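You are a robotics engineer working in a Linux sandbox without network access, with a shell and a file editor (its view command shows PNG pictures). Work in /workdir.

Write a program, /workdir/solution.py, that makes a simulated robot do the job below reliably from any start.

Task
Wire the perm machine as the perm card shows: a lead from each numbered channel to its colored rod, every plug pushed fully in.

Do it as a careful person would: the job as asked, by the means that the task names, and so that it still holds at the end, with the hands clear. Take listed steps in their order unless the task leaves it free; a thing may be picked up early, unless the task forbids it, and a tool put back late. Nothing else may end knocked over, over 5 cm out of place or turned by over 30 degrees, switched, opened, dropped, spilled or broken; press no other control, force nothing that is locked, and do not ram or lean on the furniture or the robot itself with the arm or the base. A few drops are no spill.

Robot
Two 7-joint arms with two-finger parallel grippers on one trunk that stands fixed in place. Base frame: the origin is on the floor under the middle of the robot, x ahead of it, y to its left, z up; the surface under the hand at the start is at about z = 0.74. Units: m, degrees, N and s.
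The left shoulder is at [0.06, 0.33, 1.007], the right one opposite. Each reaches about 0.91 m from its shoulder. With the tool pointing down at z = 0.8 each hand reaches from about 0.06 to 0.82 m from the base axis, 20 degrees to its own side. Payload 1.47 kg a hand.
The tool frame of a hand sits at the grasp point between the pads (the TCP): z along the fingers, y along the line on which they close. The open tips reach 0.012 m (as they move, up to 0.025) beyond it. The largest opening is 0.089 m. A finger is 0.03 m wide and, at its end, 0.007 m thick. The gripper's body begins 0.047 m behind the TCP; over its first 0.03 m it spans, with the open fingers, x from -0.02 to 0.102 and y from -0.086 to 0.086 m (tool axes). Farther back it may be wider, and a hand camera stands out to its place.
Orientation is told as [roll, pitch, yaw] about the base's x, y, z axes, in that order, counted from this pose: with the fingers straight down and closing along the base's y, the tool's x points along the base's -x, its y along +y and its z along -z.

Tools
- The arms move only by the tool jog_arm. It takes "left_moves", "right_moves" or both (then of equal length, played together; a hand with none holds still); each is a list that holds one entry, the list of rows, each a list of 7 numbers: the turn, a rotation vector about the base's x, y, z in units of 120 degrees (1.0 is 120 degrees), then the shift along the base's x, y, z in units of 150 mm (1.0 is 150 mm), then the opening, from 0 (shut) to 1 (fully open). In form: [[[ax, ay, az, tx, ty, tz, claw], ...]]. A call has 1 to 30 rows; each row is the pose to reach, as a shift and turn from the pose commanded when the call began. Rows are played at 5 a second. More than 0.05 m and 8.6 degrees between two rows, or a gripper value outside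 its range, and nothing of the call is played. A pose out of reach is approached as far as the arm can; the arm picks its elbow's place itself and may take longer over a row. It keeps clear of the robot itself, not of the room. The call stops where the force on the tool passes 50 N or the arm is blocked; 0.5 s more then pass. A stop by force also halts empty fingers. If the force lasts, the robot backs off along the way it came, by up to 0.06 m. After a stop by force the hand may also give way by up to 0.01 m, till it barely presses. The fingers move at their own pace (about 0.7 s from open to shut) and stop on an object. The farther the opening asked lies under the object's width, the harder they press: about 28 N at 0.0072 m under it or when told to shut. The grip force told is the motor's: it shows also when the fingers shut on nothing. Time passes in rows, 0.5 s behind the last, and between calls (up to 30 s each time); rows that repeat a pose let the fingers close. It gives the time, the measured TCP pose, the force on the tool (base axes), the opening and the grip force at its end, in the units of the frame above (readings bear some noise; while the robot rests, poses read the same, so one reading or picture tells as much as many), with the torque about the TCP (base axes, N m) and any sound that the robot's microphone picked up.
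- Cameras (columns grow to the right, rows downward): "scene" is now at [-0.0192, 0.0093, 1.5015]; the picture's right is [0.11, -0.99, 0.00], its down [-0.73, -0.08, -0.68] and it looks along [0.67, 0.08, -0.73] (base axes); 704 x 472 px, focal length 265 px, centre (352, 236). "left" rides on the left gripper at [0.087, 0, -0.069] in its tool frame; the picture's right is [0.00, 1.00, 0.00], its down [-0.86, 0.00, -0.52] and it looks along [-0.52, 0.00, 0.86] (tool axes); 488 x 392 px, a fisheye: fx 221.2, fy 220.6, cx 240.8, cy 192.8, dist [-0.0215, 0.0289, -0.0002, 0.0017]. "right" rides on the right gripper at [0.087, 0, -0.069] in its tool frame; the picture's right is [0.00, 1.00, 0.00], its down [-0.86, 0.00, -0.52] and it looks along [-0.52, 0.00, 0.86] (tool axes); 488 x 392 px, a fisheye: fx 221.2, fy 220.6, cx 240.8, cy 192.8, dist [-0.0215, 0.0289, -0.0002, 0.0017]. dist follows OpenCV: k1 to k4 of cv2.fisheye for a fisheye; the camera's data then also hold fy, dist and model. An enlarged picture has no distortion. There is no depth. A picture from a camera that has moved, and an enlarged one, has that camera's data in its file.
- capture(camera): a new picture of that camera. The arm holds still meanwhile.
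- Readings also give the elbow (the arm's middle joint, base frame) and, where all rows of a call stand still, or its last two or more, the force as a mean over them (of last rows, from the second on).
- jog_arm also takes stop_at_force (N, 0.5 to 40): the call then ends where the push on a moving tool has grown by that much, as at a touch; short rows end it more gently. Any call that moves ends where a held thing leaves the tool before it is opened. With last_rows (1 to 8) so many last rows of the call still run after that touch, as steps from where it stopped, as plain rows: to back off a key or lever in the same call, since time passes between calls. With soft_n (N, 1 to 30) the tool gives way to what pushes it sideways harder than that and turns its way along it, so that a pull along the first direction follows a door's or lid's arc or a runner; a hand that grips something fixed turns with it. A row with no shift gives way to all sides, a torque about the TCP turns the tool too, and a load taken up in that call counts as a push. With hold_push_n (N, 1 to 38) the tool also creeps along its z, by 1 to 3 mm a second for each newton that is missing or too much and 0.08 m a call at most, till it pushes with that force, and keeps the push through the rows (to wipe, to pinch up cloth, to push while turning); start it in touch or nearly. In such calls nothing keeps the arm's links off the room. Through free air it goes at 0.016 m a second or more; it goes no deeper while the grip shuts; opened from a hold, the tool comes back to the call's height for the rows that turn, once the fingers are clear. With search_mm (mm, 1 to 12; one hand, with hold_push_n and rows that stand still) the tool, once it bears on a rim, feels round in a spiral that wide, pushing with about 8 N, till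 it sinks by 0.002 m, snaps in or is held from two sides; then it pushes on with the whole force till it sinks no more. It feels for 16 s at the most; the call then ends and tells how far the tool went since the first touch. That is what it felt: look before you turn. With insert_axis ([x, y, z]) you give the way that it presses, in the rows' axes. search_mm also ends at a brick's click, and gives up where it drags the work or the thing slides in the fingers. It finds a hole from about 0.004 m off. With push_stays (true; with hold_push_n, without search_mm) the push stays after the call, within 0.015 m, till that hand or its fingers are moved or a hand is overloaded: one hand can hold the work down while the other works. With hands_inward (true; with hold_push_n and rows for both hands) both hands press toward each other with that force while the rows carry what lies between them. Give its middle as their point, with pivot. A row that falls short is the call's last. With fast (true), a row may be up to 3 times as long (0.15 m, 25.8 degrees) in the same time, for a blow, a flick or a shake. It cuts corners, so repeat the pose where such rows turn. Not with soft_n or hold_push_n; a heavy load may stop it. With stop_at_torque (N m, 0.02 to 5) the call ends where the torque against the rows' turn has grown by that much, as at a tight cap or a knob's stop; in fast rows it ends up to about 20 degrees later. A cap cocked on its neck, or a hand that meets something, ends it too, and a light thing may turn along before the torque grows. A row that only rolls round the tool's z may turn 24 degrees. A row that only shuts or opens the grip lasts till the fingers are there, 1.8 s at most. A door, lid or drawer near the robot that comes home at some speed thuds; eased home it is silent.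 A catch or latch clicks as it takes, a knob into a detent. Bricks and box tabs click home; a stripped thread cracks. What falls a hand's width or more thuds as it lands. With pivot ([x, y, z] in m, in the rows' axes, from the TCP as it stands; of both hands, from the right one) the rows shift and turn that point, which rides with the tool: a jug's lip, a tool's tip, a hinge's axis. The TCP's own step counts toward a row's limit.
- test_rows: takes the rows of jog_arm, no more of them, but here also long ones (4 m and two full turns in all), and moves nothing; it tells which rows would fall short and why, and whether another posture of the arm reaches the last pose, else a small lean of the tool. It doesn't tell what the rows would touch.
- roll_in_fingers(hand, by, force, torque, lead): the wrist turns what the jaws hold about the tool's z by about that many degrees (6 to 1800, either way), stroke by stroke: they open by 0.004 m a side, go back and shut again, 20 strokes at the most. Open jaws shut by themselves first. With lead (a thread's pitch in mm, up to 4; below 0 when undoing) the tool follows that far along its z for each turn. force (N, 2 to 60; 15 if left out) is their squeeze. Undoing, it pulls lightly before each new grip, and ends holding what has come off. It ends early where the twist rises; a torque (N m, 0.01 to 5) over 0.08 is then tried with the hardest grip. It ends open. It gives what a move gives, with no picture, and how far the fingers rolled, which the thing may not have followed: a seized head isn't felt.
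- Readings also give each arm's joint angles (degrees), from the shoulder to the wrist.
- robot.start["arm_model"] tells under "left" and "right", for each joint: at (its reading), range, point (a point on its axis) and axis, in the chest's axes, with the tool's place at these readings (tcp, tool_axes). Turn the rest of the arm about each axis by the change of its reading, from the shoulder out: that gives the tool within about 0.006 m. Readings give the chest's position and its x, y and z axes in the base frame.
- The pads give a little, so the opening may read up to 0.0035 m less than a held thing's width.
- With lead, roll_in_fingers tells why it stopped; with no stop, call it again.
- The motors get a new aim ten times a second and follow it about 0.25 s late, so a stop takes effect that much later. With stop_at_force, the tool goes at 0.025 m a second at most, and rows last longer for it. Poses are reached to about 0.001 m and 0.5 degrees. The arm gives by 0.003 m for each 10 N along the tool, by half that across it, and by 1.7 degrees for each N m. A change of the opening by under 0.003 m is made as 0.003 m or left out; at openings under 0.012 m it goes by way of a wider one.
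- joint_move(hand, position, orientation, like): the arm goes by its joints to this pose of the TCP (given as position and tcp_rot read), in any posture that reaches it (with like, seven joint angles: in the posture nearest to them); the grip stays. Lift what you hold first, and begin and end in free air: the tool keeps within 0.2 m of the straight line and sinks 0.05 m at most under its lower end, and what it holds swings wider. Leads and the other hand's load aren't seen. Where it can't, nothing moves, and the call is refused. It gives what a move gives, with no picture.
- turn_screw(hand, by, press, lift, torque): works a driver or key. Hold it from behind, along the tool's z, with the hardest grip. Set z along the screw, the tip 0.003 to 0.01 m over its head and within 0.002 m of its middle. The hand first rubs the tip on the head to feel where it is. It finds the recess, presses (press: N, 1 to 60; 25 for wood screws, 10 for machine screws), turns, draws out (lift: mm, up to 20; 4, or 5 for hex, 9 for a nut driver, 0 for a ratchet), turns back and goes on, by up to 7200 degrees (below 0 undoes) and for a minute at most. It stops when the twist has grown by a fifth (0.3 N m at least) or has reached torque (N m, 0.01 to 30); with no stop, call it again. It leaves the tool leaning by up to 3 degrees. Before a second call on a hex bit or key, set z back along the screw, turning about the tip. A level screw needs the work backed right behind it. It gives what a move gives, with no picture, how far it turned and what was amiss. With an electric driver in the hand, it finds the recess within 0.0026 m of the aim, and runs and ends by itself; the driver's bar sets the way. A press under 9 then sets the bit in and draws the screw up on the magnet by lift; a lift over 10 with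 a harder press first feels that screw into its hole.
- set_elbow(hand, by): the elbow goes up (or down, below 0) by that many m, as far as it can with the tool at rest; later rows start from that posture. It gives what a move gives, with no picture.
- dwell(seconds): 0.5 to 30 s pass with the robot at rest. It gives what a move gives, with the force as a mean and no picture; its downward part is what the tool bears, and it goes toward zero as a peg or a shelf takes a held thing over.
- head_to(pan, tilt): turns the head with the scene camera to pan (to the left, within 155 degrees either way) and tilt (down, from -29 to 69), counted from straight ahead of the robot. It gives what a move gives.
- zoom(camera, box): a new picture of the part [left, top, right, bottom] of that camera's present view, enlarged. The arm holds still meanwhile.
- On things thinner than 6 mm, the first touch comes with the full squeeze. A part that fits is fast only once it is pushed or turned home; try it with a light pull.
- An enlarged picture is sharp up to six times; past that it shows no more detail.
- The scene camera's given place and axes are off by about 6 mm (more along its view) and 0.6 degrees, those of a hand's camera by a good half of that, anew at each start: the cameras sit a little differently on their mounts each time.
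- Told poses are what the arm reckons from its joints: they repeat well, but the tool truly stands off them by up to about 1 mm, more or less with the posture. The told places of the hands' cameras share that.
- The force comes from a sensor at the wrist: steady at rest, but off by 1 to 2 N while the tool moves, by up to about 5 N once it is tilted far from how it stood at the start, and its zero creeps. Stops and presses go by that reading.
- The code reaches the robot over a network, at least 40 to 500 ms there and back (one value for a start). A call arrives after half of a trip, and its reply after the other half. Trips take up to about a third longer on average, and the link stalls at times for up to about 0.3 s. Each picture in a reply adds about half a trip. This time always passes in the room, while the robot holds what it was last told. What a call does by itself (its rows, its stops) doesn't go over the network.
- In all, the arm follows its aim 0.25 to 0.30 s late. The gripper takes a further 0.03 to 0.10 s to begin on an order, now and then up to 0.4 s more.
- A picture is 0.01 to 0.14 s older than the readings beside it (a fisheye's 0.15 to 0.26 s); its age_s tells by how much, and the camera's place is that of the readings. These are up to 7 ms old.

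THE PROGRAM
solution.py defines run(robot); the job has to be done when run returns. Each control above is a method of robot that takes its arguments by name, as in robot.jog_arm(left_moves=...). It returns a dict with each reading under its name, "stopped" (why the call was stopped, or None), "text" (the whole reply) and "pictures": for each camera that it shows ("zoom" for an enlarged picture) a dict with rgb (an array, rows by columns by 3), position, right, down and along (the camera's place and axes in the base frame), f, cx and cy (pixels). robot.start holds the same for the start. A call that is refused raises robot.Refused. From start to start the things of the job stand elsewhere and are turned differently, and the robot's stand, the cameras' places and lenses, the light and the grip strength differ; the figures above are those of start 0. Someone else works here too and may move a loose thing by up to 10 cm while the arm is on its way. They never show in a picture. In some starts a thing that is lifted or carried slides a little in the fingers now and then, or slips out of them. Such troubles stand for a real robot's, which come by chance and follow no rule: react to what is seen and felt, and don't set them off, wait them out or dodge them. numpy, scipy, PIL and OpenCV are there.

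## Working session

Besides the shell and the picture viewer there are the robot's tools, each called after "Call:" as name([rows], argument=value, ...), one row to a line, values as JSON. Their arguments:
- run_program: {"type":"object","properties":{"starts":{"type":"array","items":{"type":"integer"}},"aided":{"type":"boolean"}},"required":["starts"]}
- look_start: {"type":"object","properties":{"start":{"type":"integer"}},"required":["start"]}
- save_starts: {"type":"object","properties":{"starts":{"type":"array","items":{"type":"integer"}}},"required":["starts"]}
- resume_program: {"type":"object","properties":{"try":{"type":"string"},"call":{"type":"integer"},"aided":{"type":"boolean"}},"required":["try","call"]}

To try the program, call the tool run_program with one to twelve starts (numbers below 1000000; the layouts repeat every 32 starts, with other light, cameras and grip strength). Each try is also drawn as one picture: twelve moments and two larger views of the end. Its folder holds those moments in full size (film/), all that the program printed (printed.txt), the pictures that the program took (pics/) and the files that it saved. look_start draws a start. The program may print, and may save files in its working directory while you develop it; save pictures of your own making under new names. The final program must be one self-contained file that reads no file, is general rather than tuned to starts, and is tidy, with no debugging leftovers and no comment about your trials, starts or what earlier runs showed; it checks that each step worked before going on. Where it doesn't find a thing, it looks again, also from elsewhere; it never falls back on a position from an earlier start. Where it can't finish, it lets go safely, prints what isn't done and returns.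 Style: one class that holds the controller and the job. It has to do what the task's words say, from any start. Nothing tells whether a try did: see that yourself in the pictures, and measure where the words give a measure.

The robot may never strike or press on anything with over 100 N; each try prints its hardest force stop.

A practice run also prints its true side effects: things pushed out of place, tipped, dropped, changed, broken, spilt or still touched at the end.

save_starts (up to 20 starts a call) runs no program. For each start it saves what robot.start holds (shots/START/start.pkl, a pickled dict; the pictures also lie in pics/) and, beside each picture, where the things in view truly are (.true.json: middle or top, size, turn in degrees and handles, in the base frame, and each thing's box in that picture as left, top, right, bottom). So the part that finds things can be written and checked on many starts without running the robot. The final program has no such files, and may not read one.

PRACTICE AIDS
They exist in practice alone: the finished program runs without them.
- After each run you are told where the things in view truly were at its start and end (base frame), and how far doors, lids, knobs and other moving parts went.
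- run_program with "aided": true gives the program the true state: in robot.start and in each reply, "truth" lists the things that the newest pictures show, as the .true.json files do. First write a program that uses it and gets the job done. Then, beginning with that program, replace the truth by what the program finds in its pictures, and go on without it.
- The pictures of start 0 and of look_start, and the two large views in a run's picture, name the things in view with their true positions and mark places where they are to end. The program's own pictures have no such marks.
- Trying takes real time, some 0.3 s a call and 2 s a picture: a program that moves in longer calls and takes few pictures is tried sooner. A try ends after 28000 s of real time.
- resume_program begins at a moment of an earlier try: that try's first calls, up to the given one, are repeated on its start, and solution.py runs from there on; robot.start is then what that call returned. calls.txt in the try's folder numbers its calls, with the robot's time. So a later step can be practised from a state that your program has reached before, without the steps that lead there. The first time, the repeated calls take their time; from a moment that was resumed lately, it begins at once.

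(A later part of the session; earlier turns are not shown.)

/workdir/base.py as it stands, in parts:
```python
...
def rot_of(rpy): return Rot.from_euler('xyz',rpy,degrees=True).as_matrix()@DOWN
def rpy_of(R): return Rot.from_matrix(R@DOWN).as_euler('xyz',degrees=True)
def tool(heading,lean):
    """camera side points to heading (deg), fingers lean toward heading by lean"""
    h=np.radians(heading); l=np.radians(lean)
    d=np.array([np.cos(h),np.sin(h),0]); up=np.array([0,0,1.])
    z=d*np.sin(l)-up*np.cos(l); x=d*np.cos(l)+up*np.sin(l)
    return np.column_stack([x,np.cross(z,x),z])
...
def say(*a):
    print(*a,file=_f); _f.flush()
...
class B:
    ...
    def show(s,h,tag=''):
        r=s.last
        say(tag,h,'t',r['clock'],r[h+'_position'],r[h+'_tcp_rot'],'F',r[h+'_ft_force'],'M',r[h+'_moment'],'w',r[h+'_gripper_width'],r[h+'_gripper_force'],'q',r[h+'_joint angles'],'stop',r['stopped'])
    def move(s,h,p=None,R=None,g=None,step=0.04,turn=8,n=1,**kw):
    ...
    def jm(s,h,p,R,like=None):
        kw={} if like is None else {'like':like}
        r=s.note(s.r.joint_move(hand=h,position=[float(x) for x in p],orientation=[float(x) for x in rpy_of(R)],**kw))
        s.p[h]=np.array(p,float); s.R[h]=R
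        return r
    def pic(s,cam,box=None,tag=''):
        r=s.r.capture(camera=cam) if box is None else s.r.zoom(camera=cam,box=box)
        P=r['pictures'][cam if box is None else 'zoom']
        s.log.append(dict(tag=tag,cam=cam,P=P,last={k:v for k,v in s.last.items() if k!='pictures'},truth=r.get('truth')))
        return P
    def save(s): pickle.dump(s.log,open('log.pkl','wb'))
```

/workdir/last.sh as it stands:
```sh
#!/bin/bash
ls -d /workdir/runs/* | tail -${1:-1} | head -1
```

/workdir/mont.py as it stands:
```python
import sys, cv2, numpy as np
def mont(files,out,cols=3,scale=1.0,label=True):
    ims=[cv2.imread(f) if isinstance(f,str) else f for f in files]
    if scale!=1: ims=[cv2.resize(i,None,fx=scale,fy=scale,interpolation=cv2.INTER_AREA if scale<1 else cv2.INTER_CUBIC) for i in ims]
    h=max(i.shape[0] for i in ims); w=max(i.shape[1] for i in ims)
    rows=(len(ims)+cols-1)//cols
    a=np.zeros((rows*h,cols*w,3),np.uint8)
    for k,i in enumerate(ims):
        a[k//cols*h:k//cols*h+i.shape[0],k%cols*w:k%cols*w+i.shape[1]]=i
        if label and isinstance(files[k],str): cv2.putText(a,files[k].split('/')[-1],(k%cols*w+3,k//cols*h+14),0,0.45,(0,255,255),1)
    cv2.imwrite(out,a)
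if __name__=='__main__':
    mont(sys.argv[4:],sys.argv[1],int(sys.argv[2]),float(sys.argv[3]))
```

View /workdir/pics/a.png

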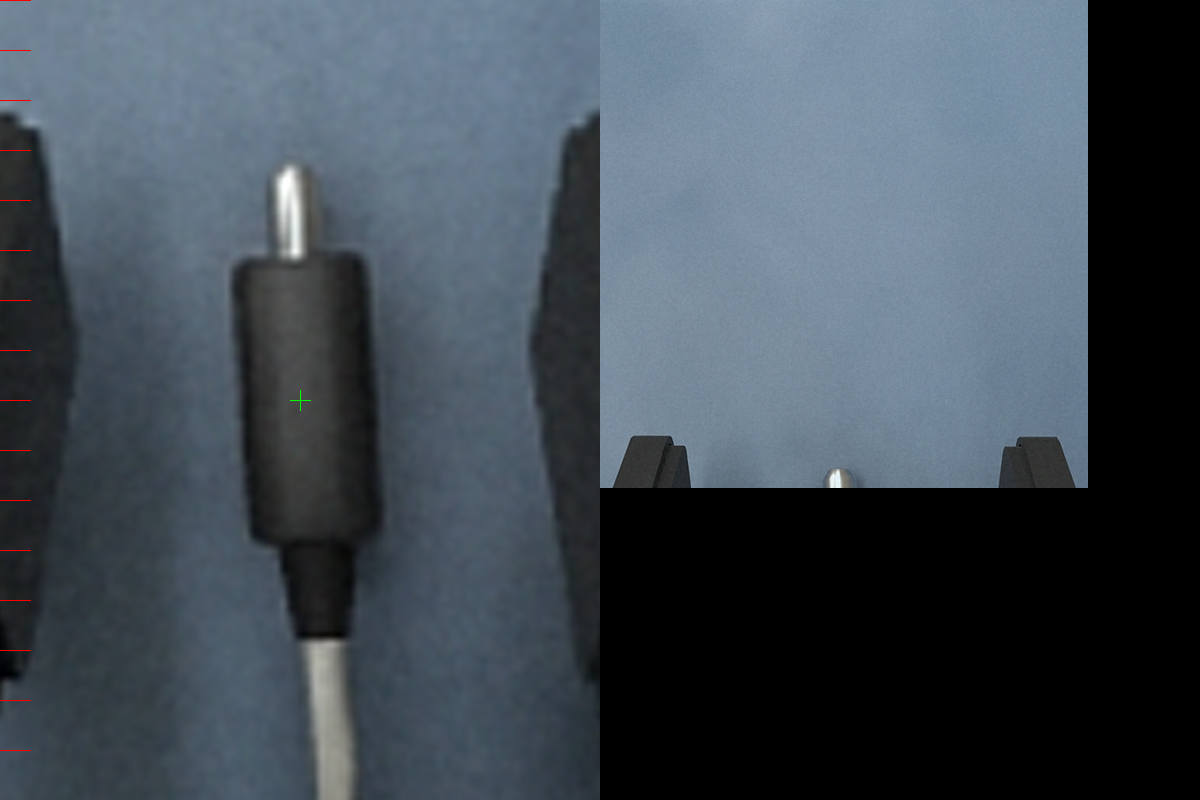

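```bash
cd /workdir; cat > ex.py <<'E'
def tcp_for(shoulder,heading,lean,h=0.0062):
    R=tool(heading,lean); l=np.radians(lean); d=np.array([np.cos(np.radians(heading)),np.sin(np.radians(heading)),0])
    s=0.030*np.cos(l)+0.002
    low=np.array(shoulder)-d*s-[0,0,h]
    return low-R@[-0.015,0,0.0255],R
def truth(b,near):
    T=[t for t in b.last['truth'] if 'plug' in t['name']]
    t=min(T,key=lambda t:np.linalg.norm(np.array(t['centre'])-near)); say('   truth',t['centre'],t['tilt'],t['yaw'])
def run(robot):
    b=B(robot); lean=35
    c=np.array([0.683,0.538,0.747]); hd=87; d=np.array([np.cos(np.radians(hd)),np.sin(np.radians(hd)),0])
    p,R=tcp_for(c+d*0.014,hd,lean)
    b.jm('left',p+[0,0,0.1],R); b.show('left')
    b.jm('right',[0.66,0.05,0.86],tool(70,65)); b.show('right')
    b.move('left',p+[0,0,0.03],g=0.3); b.pic('left',[190,180,290,280])
    b.move('left',p,step=0.01); b.show('left'); b.pic('left',[190,180,290,280])
    b.move('left',g=0,n=4); b.show('left'); b.pic('left',[190,180,290,280]); truth(b,c)
    b.move('left',p+[0,0,0.05],step=0.02); b.show('left'); b.pic('left',[190,180,290,280]); truth(b,c)
    S=np.array([0.7113,0.3053,0.7796])
    p,R=tcp_for(S,0,lean)
    b.move('left',p+[-0.08,0.1,0.03],tool(45,lean))
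    b.move('left',p+[-0.05,0,0.0],R); b.show('left'); b.pic('left',[190,140,290,280]); truth(b,S)
    b.move('left',p+[-0.014,0,0.0],R,step=0.01); b.show('left'); b.pic('right');b.pic('right',[200,60,300,160]); truth(b,S)
    for k in range(-12,4):
        b.move('left',p+[k*0.001,0,0],n=2); b.show('left',k); truth(b,S); say(b.last['text'].split('head pan')[-1])
        if abs(b.last['left_ft_force'][0])>30: break
    b.pic('right',[200,60,300,160])
    b.move('left',g=0.27,n=4); b.show('left')
    b.move('left',b.p['left']+[-0.03,0,0.03]); b.pic('left',[190,160,290,280]); truth(b,S)
    b.save()
E
cat base.py ex.py > solution.py
```

```text
(no output)
```

Call:
run_program(starts=[0], aided=true)

```text
start 0: the program ran to its end; ended at 44 s after 36 calls; force stops 1, the hardest at 50 N; side effects: none; picture: runs/006_start0/film.png
truly, at the start (base frame, m): perm lead middle [0.515, 0.022, 0.744]; perm lead plug middle [0.491, 0.314, 0.747], turned -9.0 degrees; perm lead plug middle [0.583, -0.268, 0.747], turned 158.0 degrees; perm lead middle [0.464, 0.204, 0.742]; perm lead plug middle [0.445, 0.514, 0.747], turned 164.0 degrees; perm lead plug middle [0.486, -0.106, 0.747], turned 22.0 degrees; perm lead middle [0.524, 0.065, 0.742]; perm lead plug middle [0.509, 0.373, 0.747], turned 168.0 degrees; perm lead plug middle [0.539, -0.242, 0.747], turned 30.0 degrees; perm lead middle [0.51, 0.163, 0.744]; perm lead plug middle [0.483, 0.472, 0.747], turned 165.0 degrees; perm lead plug middle [0.541, -0.145, 0.747], turned 174.0 degrees; perm lead middle [0.689, 0.227, 0.743]; perm lead plug middle [0.683, 0.538, 0.747], turned 25.0 degrees; perm lead plug middle [0.677, -0.08, 0.747], turned -113.0 degrees; perm lead middle [0.592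, 0.206, 0.742]
truly, at the end (base frame, m): perm lead middle [0.515, 0.022, 0.744]; perm lead plug middle [0.491, 0.314, 0.747], turned -9.0 degrees; perm lead plug middle [0.583, -0.268, 0.747], turned 158.0 degrees; perm lead middle [0.464, 0.204, 0.742]; perm lead plug middle [0.445, 0.514, 0.747], turned 164.0 degrees; perm lead plug middle [0.486, -0.106, 0.747], turned 22.0 degrees; perm lead middle [0.524, 0.065, 0.742]; perm lead plug middle [0.509, 0.373, 0.747], turned 168.0 degrees; perm lead plug middle [0.539, -0.242, 0.747], turned 30.0 degrees; perm lead middle [0.51, 0.163, 0.744]; perm lead plug middle [0.483, 0.472, 0.747], turned 165.0 degrees; perm lead plug middle [0.541, -0.145, 0.747], turned 174.0 degrees; perm lead middle [0.689, 0.227, 0.743]; perm lead plug middle [0.677, -0.08, 0.747], turned -113.0 degrees; perm lead middle [0.592, 0.206, 0.742]; perm lead plug middle [0.575, 0.516, 0.747], turned 23.0 degrees
```

```bash
cd /workdir; d=$(./last.sh); cat $d/log.txt | sed 's/ q \[[^]]*\]//' | grep -v '^, tilt: .6.5, 47.3.$'; python3 mont.py pics/a.png 5 0.8 $(ls $d/pics/*.png | grep -v /000_ )
```

```text
 left t 5.2 [0.6823, 0.5237, 0.8701] [-0.1, 35.2, -93.0] F [-0.1, 0.1, 0.6] M [-0.03, 0.01, -0.01] w 0.0888 0.1 stop None
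 right t 7.6 [0.6597, 0.05, 0.8594] [-0.2, 65.0, -110.1] F [0.3, -0.3, 0.0] M [-0.08, -0.01, 0.03] w 0.0888 0.0 stop None
 left t 10.9 [0.6811, 0.5352, 0.7845] [2.9, 32.4, -91.0] F [-8.2, 12.0, 18.1] M [-2.21, -1.16, -0.3] w 0.0265 0.1 stop None
 left t 13.0 [0.6808, 0.535, 0.7843] [2.9, 32.3, -90.9] F [-7.1, 12.3, 18.2] M [-2.25, -1.01, -0.16] w 0.0 20.4 stop None
   truth [0.683, 0.538, 0.747] 90 25.0
 left t 15.3 [0.6818, 0.5234, 0.8203] [-0.5, 35.4, -93.3] F [-0.3, 0.0, 0.4] M [-0.01, -0.01, -0.03] w 0.0 20.5 stop None
   truth [0.683, 0.538, 0.747] 90 25.0
 left t 19.5 [0.6328, 0.3068, 0.8034] [-0.5, 35.1, 179.3] F [0.6, 0.6, 0.2] M [-0.05, 0.11, -0.04] w 0.0 20.7 stop None
   truth [0.509, 0.373, 0.747] 90 168.0
 left t 22.0 [0.6693, 0.3043, 0.8039] [-0.2, 35.1, 179.4] F [0.0, 0.3, 0.3] M [-0.03, 0.03, -0.03] w 0.0 20.7 stop None
   truth [0.509, 0.373, 0.747] 90 168.0
-12 left t 23.6 [0.6706, 0.3045, 0.8041] [-0.2, 35.1, 179.4] F [-0.4, 0.4, 0.5] M [-0.04, 0.0, -0.04] w 0.0 20.4 stop None
   truth [0.509, 0.373, 0.747] 90 168.0
stops so far: 1, the hardest at 50 N
-11 left t 24.7 [0.6718, 0.3045, 0.8041] [-0.2, 35.1, 179.4] F [-0.4, 0.2, 0.3] M [-0.01, -0.03, -0.02] w 0.0 20.4 stop None
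   truth [0.509, 0.373, 0.747] 90 168.0
stops so far: 1, the hardest at 50 N
-10 left t 25.8 [0.6725, 0.3048, 0.8038] [-0.2, 35.1, 179.4] F [-0.4, 0.0, 0.4] M [0.01, -0.02, 0.0] w 0.0 20.3 stop None
   truth [0.509, 0.373, 0.747] 90 168.0
stops so far: 1, the hardest at 50 N
-9 left t 26.9 [0.6737, 0.3051, 0.8039] [-0.2, 35.1, 179.4] F [-0.5, 0.2, 0.5] M [-0.02, -0.02, -0.02] w 0.0 20.3 stop None
   truth [0.509, 0.373, 0.747] 90 168.0
stops so far: 1, the hardest at 50 N
-8 left t 28.0 [0.6746, 0.3051, 0.8036] [-0.2, 35.1, 179.4] F [-0.3, 0.3, 0.4] M [-0.03, -0.01, -0.03] w 0.0 20.5 stop None
   truth [0.509, 0.373, 0.747] 90 168.0
stops so far: 1, the hardest at 50 N
-7 left t 29.1 [0.6753, 0.305, 0.8039] [-0.2, 35.1, 179.4] F [-0.1, 0.2, 0.2] M [-0.02, 0.0, -0.02] w 0.0 20.8 stop None
   truth [0.509, 0.373, 0.747] 90 168.0
stops so far: 1, the hardest at 50 N
-6 left t 30.2 [0.6767, 0.3042, 0.8038] [-0.2, 35.1, 179.4] F [-0.1, 0.2, 0.4] M [-0.02, 0.01, -0.02] w 0.0 21.0 stop None
   truth [0.509, 0.373, 0.747] 90 168.0
stops so far: 1, the hardest at 50 N
-5 left t 31.3 [0.6776, 0.3043, 0.8035] [-0.2, 35.1, 179.4] F [-0.3, 0.4, 0.2] M [-0.03, -0.02, -0.04] w 0.0 20.6 stop None
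   truth [0.509, 0.373, 0.747] 90 168.0
stops so far: 1, the hardest at 50 N
-4 left t 32.4 [0.6785, 0.3044, 0.8035] [-0.2, 35.1, 179.4] F [-0.1, 0.4, 0.5] M [-0.04, 0.02, -0.04] w 0.0 20.5 stop None
   truth [0.509, 0.373, 0.747] 90 168.0
stops so far: 1, the hardest at 50 N
-3 left t 33.5 [0.6795, 0.3047, 0.8034] [-0.2, 35.1, 179.4] F [0.0, 0.2, 0.7] M [-0.02, 0.05, -0.02] w 0.0 20.8 stop None
   truth [0.509, 0.373, 0.747] 90 168.0
stops so far: 1, the hardest at 50 N
-2 left t 34.6 [0.6807, 0.3047, 0.8034] [-0.2, 35.1, 179.4] F [0.1, 0.1, 0.7] M [-0.01, 0.07, -0.01] w 0.0 20.4 stop None
   truth [0.509, 0.373, 0.747] 90 168.0
stops so far: 1, the hardest at 50 N
-1 left t 35.7 [0.6815, 0.305, 0.8035] [-0.2, 35.1, 179.4] F [0.0, 0.4, 0.4] M [-0.05, 0.04, -0.04] w 0.0 20.4 stop None
   truth [0.509, 0.373, 0.747] 90 168.0
stops so far: 1, the hardest at 50 N
0 left t 36.8 [0.6826, 0.3048, 0.8037] [-0.2, 35.1, 179.4] F [0.1, 0.5, 0.1] M [-0.06, 0.02, -0.05] w 0.0 20.3 stop None
   truth [0.509, 0.373, 0.747] 90 168.0
stops so far: 1, the hardest at 50 N
1 left t 37.8 [0.6835, 0.305, 0.8034] [-0.2, 35.1, 179.4] F [-0.1, 0.3, 0.6] M [-0.03, 0.03, -0.03] w 0.0 20.5 stop None
   truth [0.509, 0.373, 0.747] 90 168.0
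stops so far: 1, the hardest at 50 N
2 left t 38.9 [0.6838, 0.305, 0.8035] [-0.3, 35.0, 179.4] F [-2.1, 0.1, 1.0] M [-0.02, 0.03, -0.02] w 0.0 20.6 stop None
   truth [0.509, 0.373, 0.747] 90 168.0
stops so far: 1, the hardest at 50 N
3 left t 40.0 [0.6838, 0.305, 0.8035] [-0.3, 34.9, 179.5] F [-6.0, 1.0, 2.0] M [-0.04, 0.05, 0.0] w 0.0 20.8 stop None
   truth [0.509, 0.373, 0.747] 90 168.0
stops so far: 1, the hardest at 50 N
 left t 42.4 [0.6833, 0.3047, 0.8038] [-0.2, 34.9, 179.6] F [-1.9, -0.8, 0.4] M [-0.05, 0.07, -0.04] w 0.0235 0.0 stop None
   truth [0.509, 0.373, 0.747] 90 168.0
```

View /workdir/pics/a.png

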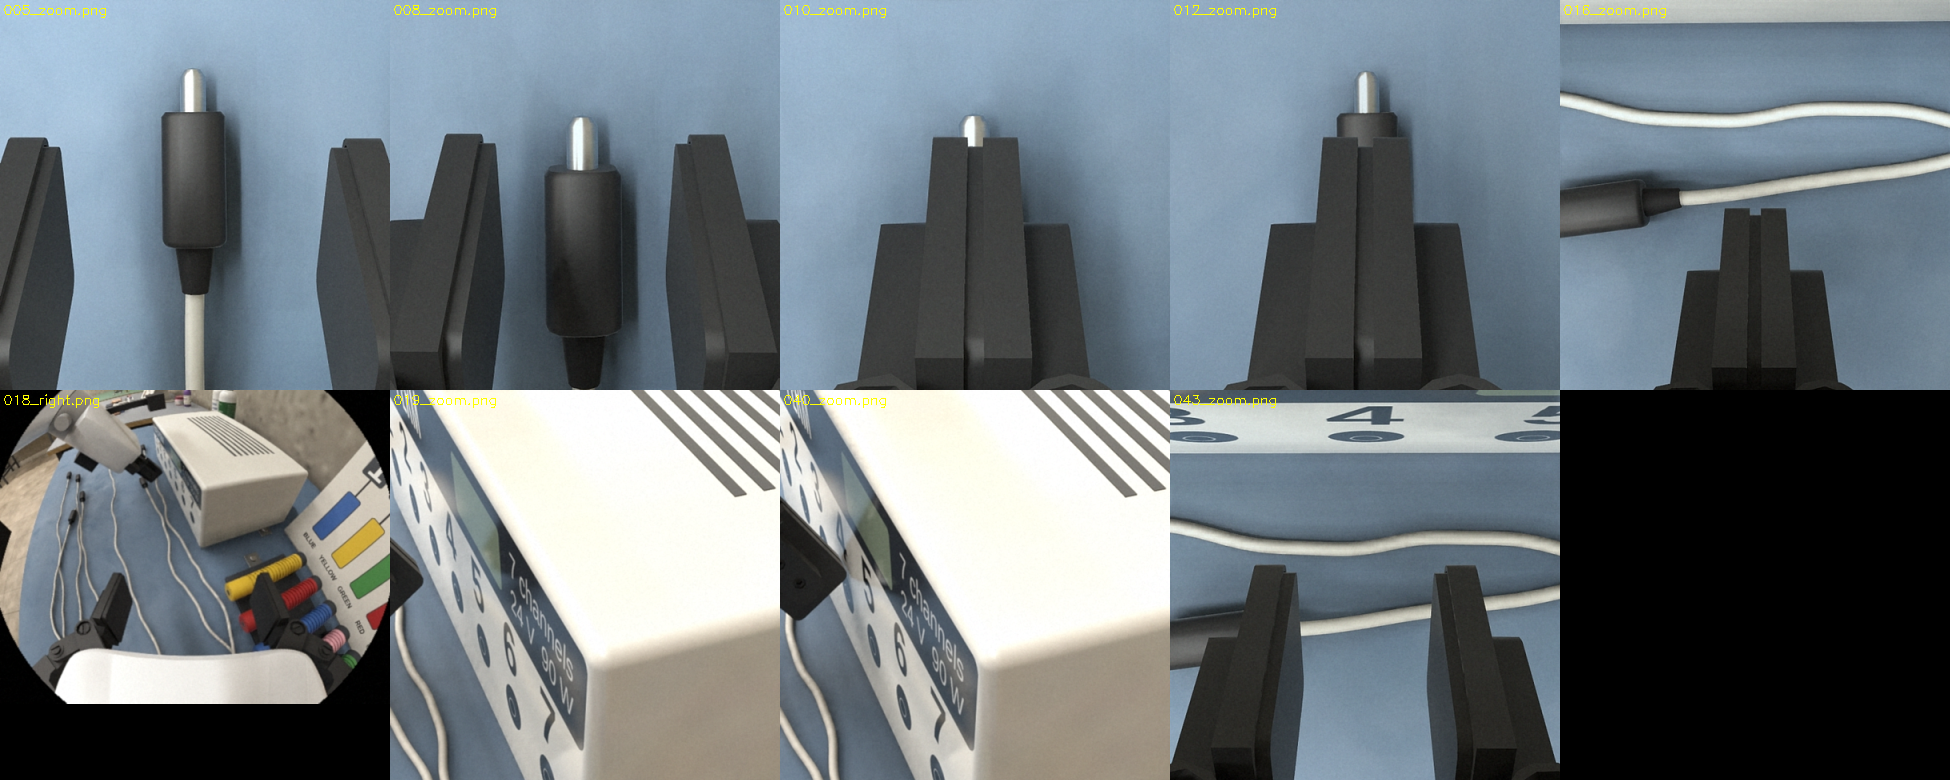

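```bash
cd /workdir; python3 - <<'E'
s=open('ex.py').read()
s=s.replace("c=np.array([0.683,0.538,0.747]); hd=87","c=np.array([0.575,0.516,0.747]); hd=92")
s=s.replace("b.jm('right',[0.66,0.05,0.86],tool(70,65))","b.jm('right',[0.66,0.17,0.80],tool(80,65))")
s=s.replace("b.pic('right',[200,60,300,160])","b.pic('right',[190,60,290,160])")
s=s.replace("""b.show('left',k); truth(b,S); say(b.last['text'].split('head pan')[-1])""","""r=b.last; say(k,r['left_position'],r['left_ft_force'],r['left_gripper_width'],[l for l in r['text'].split('\\n') if not l.startswith(('left_','right_','chest','head','clock'))]); truth(b,S)""")
s=s.replace("say('   truth',t['centre'],t['tilt'],t['yaw'])","np.linalg.norm(np.array(t['centre'])-near)<0.1 and say('   truth',t['centre'],t['tilt'],t['yaw'])")
open('ex.py','w').write(s)
E
cat base.py ex.py > solution.py
```

```text
(no output)
```

Call:
run_program(starts=[0], aided=true)

```text
start 0: the program ran to its end; ended at 43 s after 36 calls; force stops 0; side effects: none; picture: runs/007_start0/film.png
truly, at the start (base frame, m): perm lead middle [0.515, 0.022, 0.744]; perm lead plug middle [0.491, 0.314, 0.747], turned -9.0 degrees; perm lead plug middle [0.583, -0.268, 0.747], turned 158.0 degrees; perm lead middle [0.464, 0.204, 0.742]; perm lead plug middle [0.445, 0.514, 0.747], turned 164.0 degrees; perm lead plug middle [0.486, -0.106, 0.747], turned 22.0 degrees; perm lead middle [0.524, 0.065, 0.742]; perm lead plug middle [0.509, 0.373, 0.747], turned 168.0 degrees; perm lead plug middle [0.539, -0.242, 0.747], turned 30.0 degrees; perm lead middle [0.51, 0.163, 0.744]; perm lead plug middle [0.483, 0.472, 0.747], turned 165.0 degrees; perm lead plug middle [0.541, -0.145, 0.747], turned 174.0 degrees; perm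 lead middle [0.689, 0.227, 0.743]; perm lead plug middle [0.683, 0.538, 0.747], turned 25.0 degrees; perm lead plug middle [0.677, -0.08, 0.747], turned -113.0 degrees; perm lead middle [0.592, 0.206, 0.742]
truly, at the end (base frame, m): perm lead middle [0.515, 0.022, 0.744]; perm lead plug middle [0.491, 0.314, 0.747], turned -8.0 degrees; perm lead plug middle [0.583, -0.268, 0.747], turned 158.0 degrees; perm lead middle [0.464, 0.204, 0.742]; perm lead plug middle [0.445, 0.514, 0.747], turned 164.0 degrees; perm lead plug middle [0.486, -0.106, 0.747], turned 22.0 degrees; perm lead middle [0.524, 0.065, 0.742]; perm lead plug middle [0.509, 0.373, 0.747], turned 171.0 degrees; perm lead plug middle [0.539, -0.242, 0.747], turned 23.0 degrees; perm lead middle [0.51, 0.163, 0.744]; perm lead plug middle [0.483, 0.472, 0.747], turned 172.0 degrees; perm lead plug middle [0.541, -0.145, 0.747], turned 173.0 degrees; perm lead middle [0.689, 0.227, 0.743]; perm lead plug middle [0.677, -0.08, 0.747], turned -113.0 degrees; perm lead middle [0.582, 0.131, 0.748]; perm lead plug middle [0.69, 0.305, 0.778], turned -2.0 degrees
```

```bash
cd /workdir; d=$(./last.sh); cat $d/log.txt | sed 's/ q \[[^]]*\]//' | grep -v '^, tilt: .6.5, 47.3.$'; python3 mont.py pics/a.png 5 0.8 $(ls $d/pics/*.png | grep -v /000_ )
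```

```text
 left t 5.1 [0.5755, 0.501, 0.8704] [-0.1, 35.1, -88.2] F [-0.2, 0.1, 0.7] M [-0.05, 0.0, -0.02] w 0.0888 0.1 stop None
 right t 7.7 [0.656, 0.1734, 0.8] [0.2, 65.3, -99.4] F [-4.8, 1.2, 1.4] M [-0.16, -0.17, 0.0] w 0.0884 0.1 stop None
 left t 10.6 [0.5752, 0.501, 0.7704] [-0.1, 35.0, -88.0] F [-0.2, 0.1, 0.4] M [-0.02, 0.01, -0.02] w 0.0269 0.0 stop None
 left t 12.7 [0.5749, 0.501, 0.7705] [-0.1, 35.0, -88.0] F [-0.2, 0.1, 0.3] M [-0.01, 0.0, -0.02] w 0.0137 27.8 stop None
 left t 14.2 [0.5752, 0.5012, 0.8209] [-0.1, 35.0, -88.0] F [-0.3, 0.0, 0.1] M [-0.02, -0.01, -0.03] w 0.0137 28.0 stop None
 left t 18.4 [0.633, 0.3057, 0.8039] [0.2, 35.1, -179.9] F [-0.3, 0.5, 0.2] M [-0.05, -0.01, -0.05] w 0.0137 27.8 stop None
 left t 20.2 [0.6681, 0.3056, 0.8032] [0.2, 35.0, -179.8] F [-0.3, 0.0, 0.5] M [0.0, 0.0, -0.01] w 0.0137 28.4 stop None
-12 [0.6703, 0.3058, 0.8032] [-0.1, 0.4, 0.4] 0.0137 ["left joints allow a turn about the tool's z of: [250.0, -240.0]"]
-11 [0.6709, 0.3051, 0.8033] [-0.8, 0.8, 0.3] 0.0137 ["left joints allow a turn about the tool's z of: [250.0, -240.0]"]
-10 [0.6714, 0.3051, 0.8033] [-1.7, 0.4, 0.3] 0.0137 ["left joints allow a turn about the tool's z of: [250.0, -240.0]"]
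-9 [0.6726, 0.3053, 0.8035] [-3.8, 0.1, 0.8] 0.0137 ["left joints allow a turn about the tool's z of: [250.0, -240.0]"]
-8 [0.6727, 0.3053, 0.8035] [-5.0, 0.1, 1.3] 0.0137 ["left joints allow a turn about the tool's z of: [250.0, -240.0]"]
-7 [0.6731, 0.3052, 0.8033] [-6.4, 0.1, 1.9] 0.0137 ["left joints allow a turn about the tool's z of: [250.0, -240.0]"]
-6 [0.6733, 0.3052, 0.8033] [-7.5, 0.2, 2.3] 0.0137 ["left joints allow a turn about the tool's z of: [250.0, -240.0]"]
-5 [0.674, 0.3054, 0.803] [-8.8, 0.0, 2.3] 0.0137 ["left joints allow a turn about the tool's z of: [250.0, -240.0]"]
-4 [0.6741, 0.3054, 0.8025] [-9.6, 0.1, 2.3] 0.0137 ["left joints allow a turn about the tool's z of: [250.0, -240.0]"]
-3 [0.6747, 0.3053, 0.8015] [-9.9, 1.2, 1.6] 0.0137 ["left joints allow a turn about the tool's z of: [250.0, -240.0]"]
-2 [0.6748, 0.3054, 0.8015] [-10.7, 0.3, 1.2] 0.0137 ["left joints allow a turn about the tool's z of: [250.0, -240.0]"]
-1 [0.6754, 0.3052, 0.8007] [-12.3, 1.0, 2.0] 0.0137 ["left joints allow a turn about the tool's z of: [250.0, -240.0]"]
0 [0.6755, 0.3052, 0.8004] [-14.3, 1.0, 3.2] 0.0137 ["left joints allow a turn about the tool's z of: [250.0, -240.0]"]
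1 [0.6757, 0.3052, 0.8003] [-15.7, 0.7, 2.9] 0.0137 ["left joints allow a turn about the tool's z of: [240.0, -240.0]"]
2 [0.6759, 0.3051, 0.7997] [-17.3, 0.9, 3.3] 0.0137 ["left joints allow a turn about the tool's z of: [240.0, -240.0]"]
3 [0.6762, 0.3053, 0.7989] [-19.2, 0.8, 3.6] 0.0137 ["left joints allow a turn about the tool's z of: [240.0, -240.0]"]
 left t 41.1 [0.6759, 0.3053, 0.7992] [0.2, 33.4, -179.9] F [0.0, 0.5, 0.2] M [-0.06, 0.01, -0.05] w 0.0235 0.0 stop None
```

View /workdir/pics/a.png

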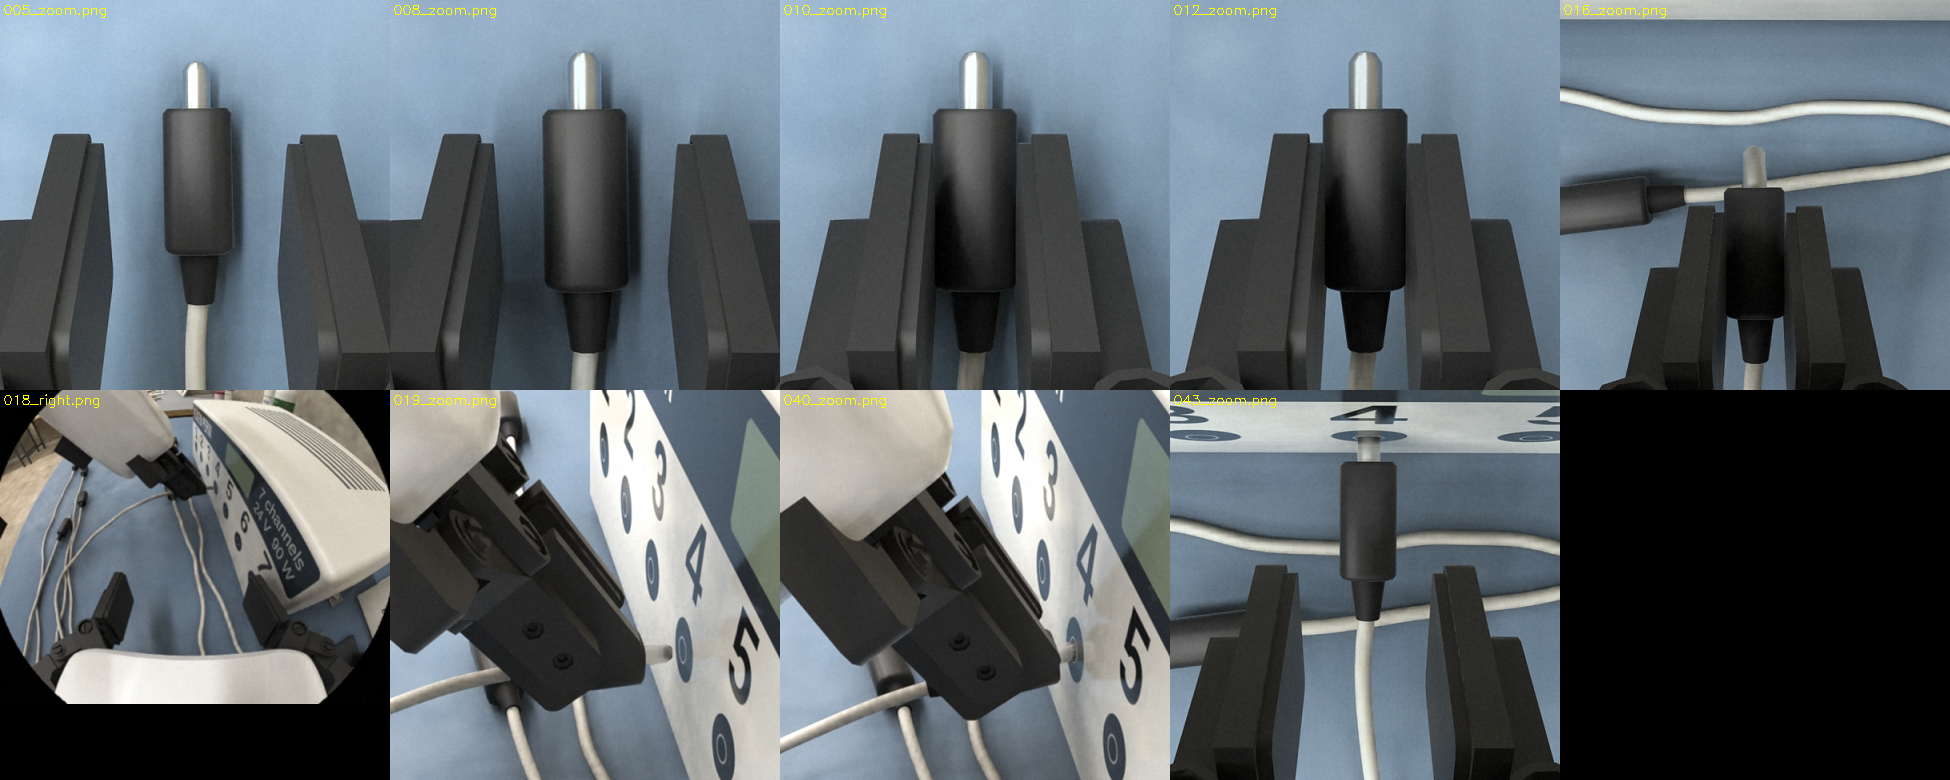

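```bash
cd /workdir; d=$(./last.sh); sed -n 10,18p $d/calls.txt
cat >> base.py <<'E'
def extra(r): return [l for l in r['text'].split('\n') if not l.startswith(('left','right','chest','head','clock'))]
E
cat > ex.py <<'E'
def run(robot):
    b=B(robot); say(robot.start['text'])
    b.p['left']=np.array([0.6685,0.3053,0.8033]); b.R['left']=tool(0,35); b.g['left']=0
    b.move('right',b.p['right']+[-0.005,0,0])
    for F in (10,20,30,38):
        r=b.move('left',n=5,hold_push_n=F,search_mm=3,insert_axis=[1,0,0]); b.show('left',F); say(extra(r))
        b.pic('right',[190,60,290,160])
    b.move('left',g=0.27,n=4); b.show('left')
    b.move('left',b.p['left']+[-0.03,0,0.03]); b.pic('left',[190,160,290,280])
E
cat base.py ex.py > solution.py
```

```text
10 14.4 s zoom
11 16.4 s jog_arm
12 18.4 s jog_arm
13 18.6 s zoom
14 20.2 s jog_arm
15 20.4 s capture
16 20.7 s zoom
17 21.9 s jog_arm
18 23.0 s jog_arm
```

Call:
resume_program(try="runs/007_start0", call=14, aided=true)

```text
start 0: the program ran to its end; ended at 94 s after 12 calls; force stops 0; side effects: none; picture: runs/008_start0/film.png
truly, at the start (base frame, m): perm lead middle [0.515, 0.022, 0.744]; perm lead plug middle [0.491, 0.314, 0.747], turned -9.0 degrees; perm lead plug middle [0.583, -0.268, 0.747], turned 158.0 degrees; perm lead middle [0.464, 0.204, 0.742]; perm lead plug middle [0.445, 0.514, 0.747], turned 164.0 degrees; perm lead plug middle [0.486, -0.106, 0.747], turned 22.0 degrees; perm lead middle [0.524, 0.065, 0.742]; perm lead plug middle [0.509, 0.373, 0.747], turned 168.0 degrees; perm lead plug middle [0.539, -0.242, 0.747], turned 30.0 degrees; perm lead middle [0.51, 0.163, 0.744]; perm lead plug middle [0.483, 0.472, 0.747], turned 165.0 degrees; perm lead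 plug middle [0.541, -0.145, 0.747], turned 174.0 degrees; perm lead middle [0.689, 0.227, 0.743]; perm lead plug middle [0.683, 0.538, 0.747], turned 25.0 degrees; perm lead plug middle [0.677, -0.08, 0.747], turned -113.0 degrees; perm lead middle [0.592, 0.206, 0.742]
truly, at the end (base frame, m): perm lead middle [0.515, 0.022, 0.744]; perm lead plug middle [0.491, 0.314, 0.747], turned -8.0 degrees; perm lead plug middle [0.583, -0.268, 0.747], turned 158.0 degrees; perm lead middle [0.464, 0.204, 0.742]; perm lead plug middle [0.445, 0.514, 0.747], turned 164.0 degrees; perm lead plug middle [0.486, -0.106, 0.747], turned 22.0 degrees; perm lead middle [0.524, 0.065, 0.742]; perm lead plug middle [0.509, 0.373, 0.747], turned 171.0 degrees; perm lead plug middle [0.539, -0.242, 0.747], turned 23.0 degrees; perm lead middle [0.51, 0.163, 0.744]; perm lead plug middle [0.483, 0.472, 0.747], turned 172.0 degrees; perm lead plug middle [0.541, -0.145, 0.747], turned 173.0 degrees; perm lead middle [0.689, 0.227, 0.743]; perm lead plug middle [0.677, -0.08, 0.747], turned -113.0 degrees; perm lead middle [0.581, 0.131, 0.751]; perm lead plug middle [0.691, 0.304, 0.782], turned 165.0 degrees
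```

```bash
cd /workdir; d=$(./last.sh); cat $d/log.txt | sed 's/ q \[[^]]*\]//' | tail -n +18; python3 mont.py pics/a.png 5 0.8 $(ls $d/pics/*.png | grep zoom | tail -5 )
```

```text
left joints allow a turn about the tool's z of: [250.0, -240.0]
chest position: [-0.0002, -0.0, 1.007]
chest axes: [[1.0, 0.0, 0.0002], [0.0, 1.0, 0.0], [-0.0002, 0.0, 1.0]]
head pan, tilt: [6.5, 47.3]
10 left t 38.6 [0.678, 0.3052, 0.8013] [-2.4, 33.6, 178.6] F [-6.5, -1.9, 1.2] M [-0.09, 0.19, -0.1] w 0.0137 27.9 stop None
['the left tool went since the first touch: [0.0048, -0.0003, -0.0015]']
20 left t 55.8 [0.6795, 0.3045, 0.8011] [-3.0, 32.9, 178.6] F [-9.0, 1.2, -2.6] M [-0.02, 0.31, 0.01] w 0.0137 28.2 stop None
['the left tool went since the first touch: [0.0016, -0.0008, -0.0001]']
30 left t 72.9 [0.68, 0.3038, 0.8019] [-1.9, 33.2, 179.8] F [-10.8, 6.7, 0.5] M [0.1, 0.23, 0.19] w 0.0137 28.0 stop None
['the left tool went since the first touch: [0.0006, -0.0008, 0.0006]']
38 left t 90.1 [0.6809, 0.3044, 0.8058] [-0.1, 33.2, -179.5] F [-8.7, 1.9, -0.4] M [0.04, 0.28, 0.04] w 0.0137 28.1 stop None
['the left tool went since the first touch: [0.0009, 0.0007, 0.0039]']
 left t 92.5 [0.6808, 0.3045, 0.8059] [-0.1, 33.2, -179.6] F [0.0, 0.2, 0.6] M [-0.02, 0.05, -0.02] w 0.0235 0.0 stop None
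```

View /workdir/pics/a.png

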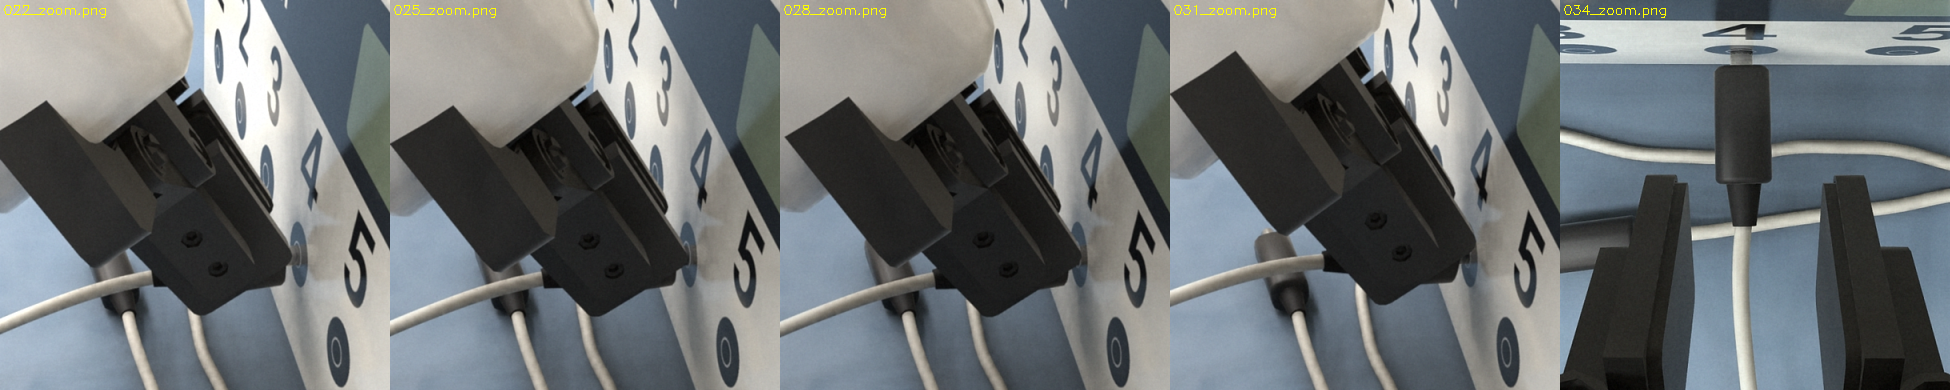

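```bash
cd /workdir; cat > ex.py <<'E'
def run(robot):
    b=B(robot)
    p0=np.array([0.6690,0.3053,0.8034]); R0=tool(0,35)
    b.p['left']=p0.copy(); b.R['left']=R0; b.g['left']=0
    b.move('right',b.p['right']+[-0.005,0,0])
    tip=np.array([-0.012,0,0.019])
    for k in range(16):
        r=b.last; p=np.array(r['left_position']); R=rot_of(r['left_tcp_rot'])
        e=p0+R0@tip-p-R@tip; 
        dR=Rot.from_matrix(R0@R.T).as_rotvec()
        Rn=Rot.from_rotvec(dR*0.7).as_matrix()@b.R['left']
        pn=b.p['left']+[0.002,e[1]*0.8,e[2]*0.8]+b.R['left']@tip-Rn@tip
        r=b.move('left',pn,Rn,n=2); 
        p=np.array(r['left_position']); R=rot_of(r['left_tcp_rot'])
        say(k,'cmd',pn-p0,rpy_of(Rn).round(1),'is',p+R@tip-p0-R0@tip,r['left_tcp_rot'],r['left_ft_force'],r['left_moment'],r['left_gripper_width'],extra(r))
        if k%4==3: b.pic('right',[190,60,290,160]); b.pic('left',[190,180,290,280])
        if r['left_ft_force'][0]<-42 or r['stopped']: break
    b.pic('right',[190,60,290,160]); b.pic('left',[190,180,290,280])
    b.move('left',np.array(b.last['left_position']),R0,n=2); b.show('left')
    b.move('left',g=0.27,n=4); b.show('left')
    b.move('left',b.p['left']+[-0.03,0,0.03]); b.pic('left',[190,160,290,280])
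E
cat base.py ex.py > solution.py
```

```text
(no output)
```

Call:
resume_program(try="runs/007_start0", call=14, aided=true)

```text
start 0: the program ran to its end; ended at 46 s after 31 calls; force stops 0; side effects: none; picture: runs/009_start0/film.png
truly, at the start (base frame, m): perm lead middle [0.515, 0.022, 0.744]; perm lead plug middle [0.491, 0.314, 0.747], turned -9.0 degrees; perm lead plug middle [0.583, -0.268, 0.747], turned 158.0 degrees; perm lead middle [0.464, 0.204, 0.742]; perm lead plug middle [0.445, 0.514, 0.747], turned 164.0 degrees; perm lead plug middle [0.486, -0.106, 0.747], turned 22.0 degrees; perm lead middle [0.524, 0.065, 0.742]; perm lead plug middle [0.509, 0.373, 0.747], turned 168.0 degrees; perm lead plug middle [0.539, -0.242, 0.747], turned 30.0 degrees; perm lead middle [0.51, 0.163, 0.744]; perm lead plug middle [0.483, 0.472, 0.747], turned 165.0 degrees; perm lead plug middle [0.541, -0.145, 0.747], turned 174.0 degrees; perm lead middle [0.689, 0.227, 0.743]; perm lead plug middle [0.683, 0.538, 0.747], turned 25.0 degrees; perm lead plug middle [0.677, -0.08, 0.747], turned -113.0 degrees; perm lead middle [0.592, 0.206, 0.742]
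truly, at the end (base frame, m): perm lead middle [0.515, 0.022, 0.744]; perm lead plug middle [0.491, 0.314, 0.747], turned -8.0 degrees; perm lead plug middle [0.583, -0.268, 0.747], turned 158.0 degrees; perm lead middle [0.464, 0.204, 0.742]; perm lead plug middle [0.445, 0.514, 0.747], turned 164.0 degrees; perm lead plug middle [0.486, -0.106, 0.747], turned 22.0 degrees; perm lead middle [0.524, 0.065, 0.742]; perm lead plug middle [0.509, 0.373, 0.747], turned 171.0 degrees; perm lead plug middle [0.539, -0.242, 0.747], turned 23.0 degrees; perm lead middle [0.51, 0.163, 0.744]; perm lead plug middle [0.483, 0.472, 0.747], turned 172.0 degrees; perm lead plug middle [0.541, -0.145, 0.747], turned 173.0 degrees; perm lead middle [0.689, 0.227, 0.743]; perm lead plug middle [0.683, 0.538, 0.747], turned 25.0 degrees; perm lead middle [0.583, 0.131, 0.75]; perm lead plug middle [0.696, 0.305, 0.78], turned 74.0 degrees
```

```bash
cd /workdir; d=$(./last.sh); cat $d/log.txt | sed 's/ q \[[^]]*\]//' ; python3 mont.py pics/a.png 6 0.65 $(ls $d/pics/*.png | grep zoom | tail -11 )
```

```text
0 cmd [ 0.002  -0.0002  0.0003] [ -0.1  35.  179.9] is [ 0.0014 -0.0005 -0.0003] [0.2, 35.0, -179.9] [0.2, 0.2, 0.2] [-0.02, 0.05, -0.02] 0.0137 []
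1 cmd [0.004  0.0002 0.0006] [ -0.3  35.  179.9] is [ 0.0021  0.0003 -0.0004] [-0.4, 34.8, 179.8] [-1.1, -1.6, 0.5] [-0.19, 0.05, -0.22] 0.0137 []
2 cmd [ 0.0059 -0.      0.0009] [   0.    35.1 -180. ] is [ 0.0034  0.     -0.0004] [0.2, 35.0, -179.9] [-3.8, -0.1, 0.2] [-0.04, 0.12, -0.05] 0.0137 []
3 cmd [ 0.0079 -0.0001  0.0012] [ -0.1  35.1 179.9] is [ 0.0041 -0.     -0.0002] [0.1, 34.9, -179.8] [-6.2, 0.6, 1.1] [-0.01, 0.13, -0.01] 0.0137 []
4 cmd [ 0.0099 -0.0001  0.0014] [ -0.2  35.2 179.8] is [ 0.0045  0.0001 -0.0004] [0.1, 34.7, -179.8] [-9.4, 0.8, 2.4] [0.01, 0.15, 0.01] 0.0137 []
5 cmd [ 0.0118 -0.0001  0.0017] [ -0.3  35.4 179.6] is [ 0.0058  0.0001 -0.0011] [0.1, 34.5, -179.9] [-10.2, 0.7, 0.9] [0.02, 0.21, 0.02] 0.0137 []
6 cmd [ 0.0137 -0.0002  0.0026] [ -0.4  35.8 179.6] is [ 0.0062  0.0004 -0.0015] [-0.2, 34.5, 179.6] [-13.6, 0.9, 2.0] [0.0, 0.3, 0.0] 0.0137 []
7 cmd [ 0.0156 -0.0005  0.0038] [ -0.2  36.1 179.9] is [ 0.0064 -0.0001 -0.0019] [-0.1, 34.7, 179.8] [-16.8, 1.6, 0.9] [0.0, 0.38, 0.0] 0.0137 []
8 cmd [ 0.0175 -0.0004  0.0053] [  -0.1   36.3 -180. ] is [ 0.0065 -0.0001 -0.0018] [-0.1, 34.4, 179.8] [-17.8, 1.4, -0.2] [0.0, 0.46, 0.01] 0.0137 []
9 cmd [ 0.0193 -0.0003  0.0067] [  -0.1   36.7 -179.9] is [ 0.0069 -0.0003 -0.0022] [-0.1, 34.9, -179.8] [-21.8, 1.1, 0.1] [-0.02, 0.51, -0.01] 0.0137 []
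10 cmd [ 0.0213 -0.0001  0.0085] [   0.    36.8 -180. ] is [ 0.0072 -0.0002 -0.0019] [-0.1, 34.5, -179.9] [-23.4, 0.9, -1.0] [-0.04, 0.63, -0.02] 0.0137 []
11 cmd [0.0232 0.0001 0.01  ] [  0.1  37.2 179.9] is [ 0.0076 -0.0002 -0.0017] [-0.1, 34.3, -179.9] [-24.8, 0.7, -1.1] [-0.05, 0.69, -0.04] 0.0137 []
12 cmd [0.025  0.0002 0.0113] [  0.1  37.7 179.9] is [ 0.0122 -0.      0.0013] [0.3, 35.3, 179.9] [-19.5, -0.2, -2.5] [-0.02, 0.51, -0.03] 0.0137 ['heard: snap']
13 cmd [0.027  0.0002 0.0103] [ -0.1  37.4 179.9] is [ 0.0125 -0.      0.0009] [0.3, 35.1, 179.9] [-23.8, -0.4, -0.2] [-0.01, 0.6, -0.01] 0.0137 []
14 cmd [0.0291 0.0001 0.0096] [ -0.3  37.4 180. ] is [ 0.0144 -0.0002  0.0009] [-0.3, 35.1, 179.9] [-26.4, 0.5, 0.6] [-0.03, 0.55, -0.04] 0.0137 []
15 cmd [0.0311 0.0003 0.0089] [  -0.1   37.3 -179.9] is [ 0.0144 -0.0001  0.0009] [-0.3, 35.1, 179.9] [-31.1, -0.3, 3.2] [-0.02, 0.54, -0.02] 0.0137 []
 left t 42.4 [0.6834, 0.3051, 0.8042] [-0.1, 35.1, 179.9] F [-1.0, 0.3, 0.0] M [-0.03, -0.03, -0.02] w 0.0137 27.9 stop None
 left t 44.1 [0.6823, 0.3052, 0.8042] [-0.1, 35.1, 179.9] F [-0.1, 0.3, 0.3] M [-0.03, 0.02, -0.03] w 0.0235 0.2 stop None
```

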